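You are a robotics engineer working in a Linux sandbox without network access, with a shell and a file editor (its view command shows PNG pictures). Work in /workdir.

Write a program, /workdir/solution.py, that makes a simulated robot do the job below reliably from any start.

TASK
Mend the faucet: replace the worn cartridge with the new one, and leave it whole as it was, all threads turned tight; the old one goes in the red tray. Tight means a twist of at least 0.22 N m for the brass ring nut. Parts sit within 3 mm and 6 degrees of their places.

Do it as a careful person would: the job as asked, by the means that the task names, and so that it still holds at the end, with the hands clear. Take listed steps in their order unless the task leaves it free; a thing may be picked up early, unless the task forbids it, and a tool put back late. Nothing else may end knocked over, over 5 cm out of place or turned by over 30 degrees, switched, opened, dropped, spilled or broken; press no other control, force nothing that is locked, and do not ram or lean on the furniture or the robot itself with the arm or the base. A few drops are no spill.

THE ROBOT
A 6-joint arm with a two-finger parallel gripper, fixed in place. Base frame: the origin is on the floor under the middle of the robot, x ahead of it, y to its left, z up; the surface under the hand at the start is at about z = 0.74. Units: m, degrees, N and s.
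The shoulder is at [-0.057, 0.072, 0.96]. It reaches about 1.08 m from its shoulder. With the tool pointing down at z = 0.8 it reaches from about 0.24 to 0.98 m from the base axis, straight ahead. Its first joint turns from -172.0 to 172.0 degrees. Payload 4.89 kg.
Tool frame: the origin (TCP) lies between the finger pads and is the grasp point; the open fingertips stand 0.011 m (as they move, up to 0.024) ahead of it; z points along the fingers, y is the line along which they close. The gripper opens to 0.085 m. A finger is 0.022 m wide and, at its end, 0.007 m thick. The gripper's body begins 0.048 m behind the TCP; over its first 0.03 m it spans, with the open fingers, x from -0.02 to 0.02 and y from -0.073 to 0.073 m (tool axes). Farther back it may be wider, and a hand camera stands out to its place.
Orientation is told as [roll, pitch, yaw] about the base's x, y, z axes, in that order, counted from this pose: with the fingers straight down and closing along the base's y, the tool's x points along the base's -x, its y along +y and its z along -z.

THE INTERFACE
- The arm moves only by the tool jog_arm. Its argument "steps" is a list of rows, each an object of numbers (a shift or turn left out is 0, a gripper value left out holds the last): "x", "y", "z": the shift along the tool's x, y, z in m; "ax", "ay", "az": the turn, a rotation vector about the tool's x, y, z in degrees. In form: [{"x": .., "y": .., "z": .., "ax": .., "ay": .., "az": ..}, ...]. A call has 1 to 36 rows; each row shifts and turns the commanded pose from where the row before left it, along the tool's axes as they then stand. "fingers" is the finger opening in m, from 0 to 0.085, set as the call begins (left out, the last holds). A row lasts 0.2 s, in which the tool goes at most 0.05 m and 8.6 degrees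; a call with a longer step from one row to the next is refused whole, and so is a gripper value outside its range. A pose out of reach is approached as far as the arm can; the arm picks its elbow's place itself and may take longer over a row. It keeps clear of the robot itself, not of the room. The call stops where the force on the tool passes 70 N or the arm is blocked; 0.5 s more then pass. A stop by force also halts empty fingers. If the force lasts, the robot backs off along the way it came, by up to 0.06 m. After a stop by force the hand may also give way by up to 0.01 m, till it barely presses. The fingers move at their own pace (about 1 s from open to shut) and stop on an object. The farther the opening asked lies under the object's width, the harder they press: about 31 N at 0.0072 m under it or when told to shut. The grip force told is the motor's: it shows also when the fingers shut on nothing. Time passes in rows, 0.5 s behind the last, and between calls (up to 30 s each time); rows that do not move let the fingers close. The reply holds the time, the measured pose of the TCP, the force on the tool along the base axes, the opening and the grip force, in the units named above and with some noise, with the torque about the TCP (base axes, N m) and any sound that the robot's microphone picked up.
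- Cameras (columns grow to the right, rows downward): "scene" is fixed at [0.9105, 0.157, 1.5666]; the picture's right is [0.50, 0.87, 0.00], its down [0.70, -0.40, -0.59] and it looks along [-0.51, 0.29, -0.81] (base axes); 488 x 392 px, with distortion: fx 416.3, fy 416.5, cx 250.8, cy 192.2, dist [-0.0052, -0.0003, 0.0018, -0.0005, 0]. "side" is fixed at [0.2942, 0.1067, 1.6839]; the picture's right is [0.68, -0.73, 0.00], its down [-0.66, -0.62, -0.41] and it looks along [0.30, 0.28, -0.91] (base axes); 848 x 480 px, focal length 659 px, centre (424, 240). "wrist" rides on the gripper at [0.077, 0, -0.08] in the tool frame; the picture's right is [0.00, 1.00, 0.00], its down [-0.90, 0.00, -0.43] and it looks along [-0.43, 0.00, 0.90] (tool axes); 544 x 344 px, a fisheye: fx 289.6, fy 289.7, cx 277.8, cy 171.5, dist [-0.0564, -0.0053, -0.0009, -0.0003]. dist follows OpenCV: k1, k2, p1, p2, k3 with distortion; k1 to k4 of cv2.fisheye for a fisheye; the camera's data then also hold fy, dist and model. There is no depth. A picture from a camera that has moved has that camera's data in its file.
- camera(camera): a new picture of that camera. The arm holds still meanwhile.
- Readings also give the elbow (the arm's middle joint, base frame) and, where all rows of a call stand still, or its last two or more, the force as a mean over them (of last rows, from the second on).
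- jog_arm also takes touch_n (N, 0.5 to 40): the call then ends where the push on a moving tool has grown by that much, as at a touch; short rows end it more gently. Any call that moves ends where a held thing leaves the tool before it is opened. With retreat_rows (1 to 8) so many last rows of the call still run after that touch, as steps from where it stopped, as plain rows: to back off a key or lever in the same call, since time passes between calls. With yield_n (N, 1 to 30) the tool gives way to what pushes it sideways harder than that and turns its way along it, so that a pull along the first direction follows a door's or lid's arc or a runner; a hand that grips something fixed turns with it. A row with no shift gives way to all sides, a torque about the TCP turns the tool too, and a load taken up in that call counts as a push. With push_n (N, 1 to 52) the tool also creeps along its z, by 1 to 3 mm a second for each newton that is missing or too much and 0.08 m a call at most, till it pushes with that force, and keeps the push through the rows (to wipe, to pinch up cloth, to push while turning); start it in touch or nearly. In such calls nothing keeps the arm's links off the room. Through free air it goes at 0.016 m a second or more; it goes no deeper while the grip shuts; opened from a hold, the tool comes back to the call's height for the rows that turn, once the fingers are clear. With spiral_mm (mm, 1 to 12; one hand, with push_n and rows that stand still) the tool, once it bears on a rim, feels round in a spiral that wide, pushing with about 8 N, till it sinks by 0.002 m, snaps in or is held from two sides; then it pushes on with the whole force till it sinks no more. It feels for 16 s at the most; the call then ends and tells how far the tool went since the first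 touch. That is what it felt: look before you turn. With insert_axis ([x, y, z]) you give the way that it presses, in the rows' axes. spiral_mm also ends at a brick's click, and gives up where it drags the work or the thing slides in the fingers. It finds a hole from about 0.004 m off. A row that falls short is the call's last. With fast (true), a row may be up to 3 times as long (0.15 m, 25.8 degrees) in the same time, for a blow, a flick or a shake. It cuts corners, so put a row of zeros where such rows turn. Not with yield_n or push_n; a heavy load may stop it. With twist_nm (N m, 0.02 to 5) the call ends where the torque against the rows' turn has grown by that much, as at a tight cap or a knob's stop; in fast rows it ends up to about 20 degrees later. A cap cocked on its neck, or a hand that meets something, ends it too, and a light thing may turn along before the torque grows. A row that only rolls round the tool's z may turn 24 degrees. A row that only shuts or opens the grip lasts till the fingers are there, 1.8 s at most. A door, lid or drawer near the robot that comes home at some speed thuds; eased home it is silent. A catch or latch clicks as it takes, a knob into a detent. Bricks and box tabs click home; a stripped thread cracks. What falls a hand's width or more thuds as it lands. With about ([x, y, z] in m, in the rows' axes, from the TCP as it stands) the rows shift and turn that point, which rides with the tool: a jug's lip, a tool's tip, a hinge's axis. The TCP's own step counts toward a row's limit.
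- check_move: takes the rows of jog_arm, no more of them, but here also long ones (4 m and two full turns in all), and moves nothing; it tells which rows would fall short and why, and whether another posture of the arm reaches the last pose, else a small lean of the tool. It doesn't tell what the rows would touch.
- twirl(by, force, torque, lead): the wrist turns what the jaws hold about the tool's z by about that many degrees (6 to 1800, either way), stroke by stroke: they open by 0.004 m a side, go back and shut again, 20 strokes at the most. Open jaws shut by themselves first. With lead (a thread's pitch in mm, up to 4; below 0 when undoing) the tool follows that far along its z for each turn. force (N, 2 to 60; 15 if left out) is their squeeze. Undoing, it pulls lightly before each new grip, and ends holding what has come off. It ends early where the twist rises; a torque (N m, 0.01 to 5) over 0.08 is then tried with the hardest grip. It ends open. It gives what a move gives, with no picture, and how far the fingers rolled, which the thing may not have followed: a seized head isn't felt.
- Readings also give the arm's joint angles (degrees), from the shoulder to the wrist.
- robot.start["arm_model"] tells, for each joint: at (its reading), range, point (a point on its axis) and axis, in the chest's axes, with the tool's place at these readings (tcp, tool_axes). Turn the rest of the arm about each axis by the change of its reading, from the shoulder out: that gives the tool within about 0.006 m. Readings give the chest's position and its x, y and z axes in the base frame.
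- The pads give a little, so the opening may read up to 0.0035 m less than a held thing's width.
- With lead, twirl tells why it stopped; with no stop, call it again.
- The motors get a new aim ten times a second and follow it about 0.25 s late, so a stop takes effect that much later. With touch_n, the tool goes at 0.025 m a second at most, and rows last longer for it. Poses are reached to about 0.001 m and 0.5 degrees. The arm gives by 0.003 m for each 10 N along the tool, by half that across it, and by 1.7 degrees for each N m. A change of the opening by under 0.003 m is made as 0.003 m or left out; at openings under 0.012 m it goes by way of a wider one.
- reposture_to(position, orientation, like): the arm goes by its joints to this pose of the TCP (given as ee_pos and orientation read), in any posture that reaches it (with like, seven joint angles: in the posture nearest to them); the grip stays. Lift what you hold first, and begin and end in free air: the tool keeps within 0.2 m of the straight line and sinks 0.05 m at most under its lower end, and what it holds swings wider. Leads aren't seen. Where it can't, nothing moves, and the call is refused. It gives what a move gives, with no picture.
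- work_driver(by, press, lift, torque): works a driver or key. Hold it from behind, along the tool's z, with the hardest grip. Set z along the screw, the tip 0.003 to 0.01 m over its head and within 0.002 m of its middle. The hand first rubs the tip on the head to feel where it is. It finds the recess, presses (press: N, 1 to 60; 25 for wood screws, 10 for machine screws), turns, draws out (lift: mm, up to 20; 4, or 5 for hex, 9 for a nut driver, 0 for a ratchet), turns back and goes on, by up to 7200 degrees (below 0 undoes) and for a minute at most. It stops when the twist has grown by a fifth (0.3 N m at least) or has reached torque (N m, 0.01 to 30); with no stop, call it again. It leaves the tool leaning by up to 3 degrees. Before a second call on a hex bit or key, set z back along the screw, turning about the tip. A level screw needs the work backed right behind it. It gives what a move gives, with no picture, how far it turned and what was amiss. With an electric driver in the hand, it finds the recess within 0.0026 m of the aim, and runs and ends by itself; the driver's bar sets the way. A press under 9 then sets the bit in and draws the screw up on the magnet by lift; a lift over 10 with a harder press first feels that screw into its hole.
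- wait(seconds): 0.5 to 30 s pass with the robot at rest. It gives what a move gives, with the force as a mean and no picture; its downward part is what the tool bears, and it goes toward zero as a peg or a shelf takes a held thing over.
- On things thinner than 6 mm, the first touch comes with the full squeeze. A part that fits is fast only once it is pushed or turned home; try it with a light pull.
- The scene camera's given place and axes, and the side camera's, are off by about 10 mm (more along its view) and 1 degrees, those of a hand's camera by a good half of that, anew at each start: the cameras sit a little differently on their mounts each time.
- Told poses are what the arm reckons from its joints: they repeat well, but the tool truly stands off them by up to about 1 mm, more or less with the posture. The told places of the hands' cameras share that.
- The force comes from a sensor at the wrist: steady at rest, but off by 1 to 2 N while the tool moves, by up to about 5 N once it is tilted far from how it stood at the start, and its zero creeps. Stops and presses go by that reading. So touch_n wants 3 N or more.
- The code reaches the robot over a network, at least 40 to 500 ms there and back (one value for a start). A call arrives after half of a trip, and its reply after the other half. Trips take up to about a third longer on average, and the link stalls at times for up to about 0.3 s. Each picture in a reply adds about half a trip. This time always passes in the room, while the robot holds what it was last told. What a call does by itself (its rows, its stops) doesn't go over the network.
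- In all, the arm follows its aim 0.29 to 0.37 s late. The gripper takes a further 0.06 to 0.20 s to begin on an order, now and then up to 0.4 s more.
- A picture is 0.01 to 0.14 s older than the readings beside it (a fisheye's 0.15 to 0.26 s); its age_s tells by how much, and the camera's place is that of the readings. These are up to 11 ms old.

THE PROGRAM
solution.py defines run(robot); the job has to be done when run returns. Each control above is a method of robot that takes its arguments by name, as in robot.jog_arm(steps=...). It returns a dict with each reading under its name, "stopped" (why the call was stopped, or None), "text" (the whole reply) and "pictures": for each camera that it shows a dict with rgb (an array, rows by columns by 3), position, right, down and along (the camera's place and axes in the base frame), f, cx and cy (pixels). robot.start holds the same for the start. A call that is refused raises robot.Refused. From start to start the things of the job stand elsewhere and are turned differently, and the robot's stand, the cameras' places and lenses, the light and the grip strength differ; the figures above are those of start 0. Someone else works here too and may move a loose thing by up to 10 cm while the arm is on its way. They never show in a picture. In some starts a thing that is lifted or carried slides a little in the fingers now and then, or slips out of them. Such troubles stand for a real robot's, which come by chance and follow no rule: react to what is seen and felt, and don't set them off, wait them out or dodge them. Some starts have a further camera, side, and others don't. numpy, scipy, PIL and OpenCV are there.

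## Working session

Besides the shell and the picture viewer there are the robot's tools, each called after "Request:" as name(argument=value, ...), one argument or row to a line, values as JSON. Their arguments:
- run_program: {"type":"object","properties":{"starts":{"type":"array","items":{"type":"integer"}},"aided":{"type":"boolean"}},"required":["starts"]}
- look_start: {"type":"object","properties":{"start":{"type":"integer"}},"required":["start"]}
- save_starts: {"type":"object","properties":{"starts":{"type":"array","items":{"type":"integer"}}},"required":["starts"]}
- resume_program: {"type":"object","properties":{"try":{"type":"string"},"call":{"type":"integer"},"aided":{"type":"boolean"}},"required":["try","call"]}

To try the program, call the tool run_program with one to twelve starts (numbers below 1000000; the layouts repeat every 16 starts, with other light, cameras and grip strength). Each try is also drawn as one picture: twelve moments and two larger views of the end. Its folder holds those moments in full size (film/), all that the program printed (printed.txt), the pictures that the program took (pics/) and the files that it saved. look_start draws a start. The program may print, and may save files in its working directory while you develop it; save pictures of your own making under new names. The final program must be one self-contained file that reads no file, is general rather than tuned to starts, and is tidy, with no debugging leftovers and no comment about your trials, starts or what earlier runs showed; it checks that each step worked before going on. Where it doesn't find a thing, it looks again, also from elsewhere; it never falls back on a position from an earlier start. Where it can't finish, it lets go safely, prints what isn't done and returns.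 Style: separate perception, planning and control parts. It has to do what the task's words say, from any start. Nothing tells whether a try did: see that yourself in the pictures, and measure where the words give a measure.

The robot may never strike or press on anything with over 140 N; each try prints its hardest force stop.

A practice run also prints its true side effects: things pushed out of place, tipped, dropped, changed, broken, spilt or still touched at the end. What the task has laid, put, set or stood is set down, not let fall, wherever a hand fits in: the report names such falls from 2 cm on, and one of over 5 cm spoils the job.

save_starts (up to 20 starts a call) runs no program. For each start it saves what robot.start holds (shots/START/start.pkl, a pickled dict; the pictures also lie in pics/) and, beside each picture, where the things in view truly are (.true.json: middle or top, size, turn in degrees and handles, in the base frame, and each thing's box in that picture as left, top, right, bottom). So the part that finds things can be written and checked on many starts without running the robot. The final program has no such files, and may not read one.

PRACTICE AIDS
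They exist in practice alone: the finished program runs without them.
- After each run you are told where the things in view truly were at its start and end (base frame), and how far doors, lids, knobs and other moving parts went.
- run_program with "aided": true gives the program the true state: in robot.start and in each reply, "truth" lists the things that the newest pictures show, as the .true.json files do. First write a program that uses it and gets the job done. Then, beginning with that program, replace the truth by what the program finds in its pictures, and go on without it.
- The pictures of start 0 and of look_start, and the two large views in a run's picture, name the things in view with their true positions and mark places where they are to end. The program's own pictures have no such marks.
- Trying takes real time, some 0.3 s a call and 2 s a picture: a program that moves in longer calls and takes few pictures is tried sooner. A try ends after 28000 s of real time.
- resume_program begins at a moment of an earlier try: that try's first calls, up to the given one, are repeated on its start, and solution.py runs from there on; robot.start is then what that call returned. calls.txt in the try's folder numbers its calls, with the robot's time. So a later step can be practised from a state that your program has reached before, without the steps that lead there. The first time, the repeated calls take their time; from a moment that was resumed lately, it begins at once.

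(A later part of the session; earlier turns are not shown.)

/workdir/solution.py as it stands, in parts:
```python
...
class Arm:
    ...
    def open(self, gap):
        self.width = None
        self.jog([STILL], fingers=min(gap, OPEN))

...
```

```bash
cd /workdir; cmp solution.py runs/039_start123/solution.py && echo "solution.py is the tested file"; python - <<'E'
import glob,json,os,re,numpy as np
for d in sorted(glob.glob('runs/039_start*')):
    s=''.join('C' if l.split()[3]=='camera' else 'T' if l.split()[3]=='twirl' else '.' for l in open(d+'/calls.txt'))
    p=re.sub(r'\.{4,}',lambda m:'(%d)'%len(m.group()),s).replace('.C','c')
    print(os.path.basename(d)[-3:], s.count('C'), p[p.find('ccc('):])
E
```

```text
solution.py is the tested file
112 71 ccc(13)Cc.ccc(10)C(7)Cc.ccccccc(5)T...T(8)C(7)Cc.ccc(9)C(7)Ccccccc(21)Cc.ccc(22)Cc...T.T(8)Ccc(19)Cc.ccc(8)C(8)Ccc(21)Cc(22)Cc...
113 68 ccc(7)C(7)Cc.ccc(9)C(7)Cc.ccccccc...T...T(8)C(7)Cc.ccc(10)C(7)Cc.ccccc(24)Cc.ccc(16)Cc...T.T(8)Ccc(22)Cc.ccc(18)Cc(21)Cc...
114 72 ccc(10)C(7)Cc.ccc(10)C(7)Cc.ccccccc..T...T(8)C(7)Cc.ccc(7)C(7)Cc..ccccccccc(18)Cc.ccc(22)Cc...T.T(8)Ccc(19)Cc.ccc(21)Cc(20)Cc...
115 68 ccc(10)C(7)Cc.ccc(10)C(7)Cc.ccccccc(5)T...T(8)C(7)Cc.ccc(10)C(8)Ccccccc(20)Cc.ccc(20)Cc...T.T(8)Ccc(22)Cc.ccc(21)Cc(22)Cc...
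116 68 ccc(10)C(7)Cc.ccc(10)C(7)Cc.ccccccc(5)T...T(8)C(7)Cc.ccc(10)C(8)Ccccccc(21)Cc.ccc(22)Cc...T.T(8)Ccc(20)Cc.ccc(21)Cc(19)Cc...
117 79 ccc(8)C(7)Cc.ccc(10)C(7)Cc.ccccccc..T...T...T(5)C(7)Cc.ccc(7)C(7)Ccccccc(12)Cccc.c(12)C(8)Ccccc(19)Cc.ccc(22)Cc...T.T(8)Ccc(22)Cc.ccc(22)Cc(20)Cc...
118 68 ccc(7)C(7)Cc.ccc(10)C(7)Cc.ccccccc(5)T...T(8)C(7)Cc.ccc(7)C(8)Cc..ccccc(22)Cc.ccc(22)Cc...T.T(8)Ccc(22)Cc.ccc(21)Cc(21)Cc...
119 70 ccc(10)C(7)Cc.ccc(10)C(7)Cc.ccccccc...T...T(8)C(7)Cc.ccc(7)C(8)Cc..ccccccc(21)Cc.ccc(16)Cc...T.T(8)Ccc(22)Cc.ccc(17)Cc(19)Cc...
120 68 ccc(10)C(7)Cc.ccc(10)C(7)Cc.ccccccc..T...T...T(8)C(7)Cc.ccc(7)C(7)Ccccccc(21)Cc.ccc(22)Cc...T.T(8)Ccc(22)Cc.ccc(18)Cc(21)Cc...
121 81 ccc(7)C(7)Cc.ccc(7)C(7)Cc.ccccccc(5)T...T(8)C(7)Cc.ccc(10)C(8)Cc..ccccc(54)C(6)Ccccc(21)Cc.ccc(20)Cc...T.T(8)Ccc(20)Cc.ccc(12)C.c.cc.ccc(15)Cc(21)Cc...
122 72 ccc(7)C(7)Cc.ccc(10)C(7)Cc.ccccccc(5)T...T(8)C(7)Cc.ccc(8)Ccc(7)Ccccccccc(21)Cc.ccc(21)Cc...T.T(8)Ccc(19)Cc.ccc(20)Cc(21)Cc...
123 68 ccc(10)C(7)Cc.ccc(10)C(7)Cc.ccccccc(5)T...T(8)C(7)Cc.ccc(7)C(7)Ccccccc(20)Cc.ccc(21)Cc...T.T(8)Ccc(17)Cc.ccc(22)Cc(19)Cc...
```

```bash
cd /workdir; python - <<'E'
import glob,os,cv2,numpy as np
def nums(r): return [int(os.path.basename(f)[:3]) for f in sorted(glob.glob(f'runs/039_start{r}/pics/*_wrist.png'))]
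a,b,c,d=nums(112),nums(117),nums(121),nums(122)
rows=[]
for run,ns in ((112,[a[17],a[18],a[-9],a[-8],a[-7]]),(117,[b[47],b[48],b[50],b[53],b[55]]),(121,[c[48],c[-13],c[-12],c[-9],c[-5]]),(122,[d[39],d[40],d[42],d[43],d[-1]])):
    ims=[]
    for n in ns:
        im=cv2.imread(f'runs/039_start{run}/pics/{n:03d}_wrist.png'); cv2.putText(im,f'{run}:{n}',(5,30),0,1.1,(0,255,255),2); ims.append(im)
    rows.append(np.hstack(ims))
cv2.imwrite('tmp/m.png',cv2.resize(np.vstack(rows),None,fx=0.6,fy=0.6,interpolation=cv2.INTER_AREA))
E
```

```text
(no output)
```

View /workdir/tmp/m.png

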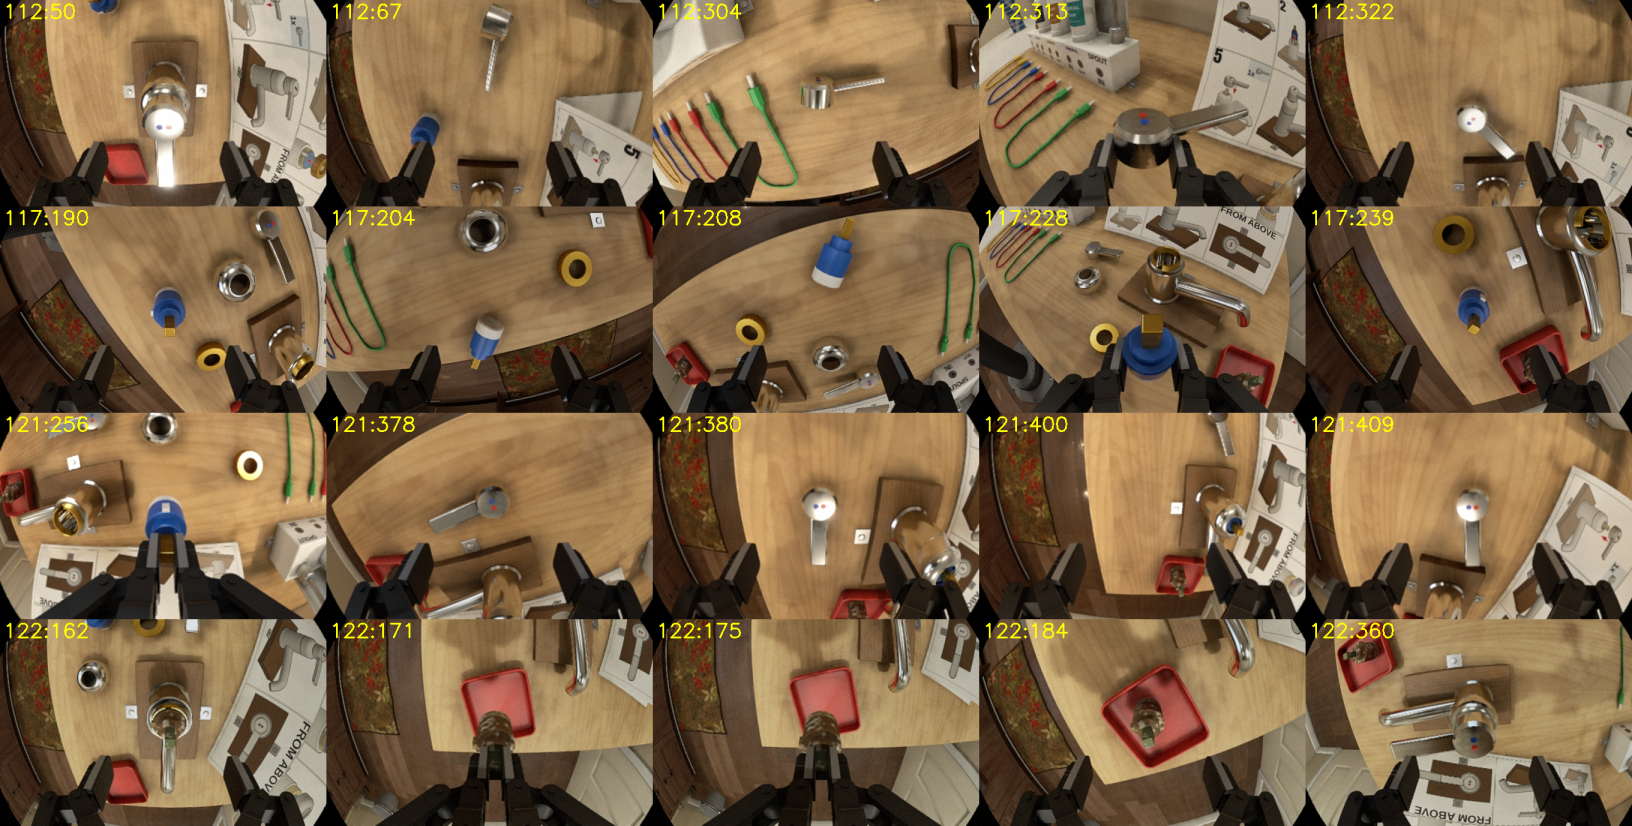

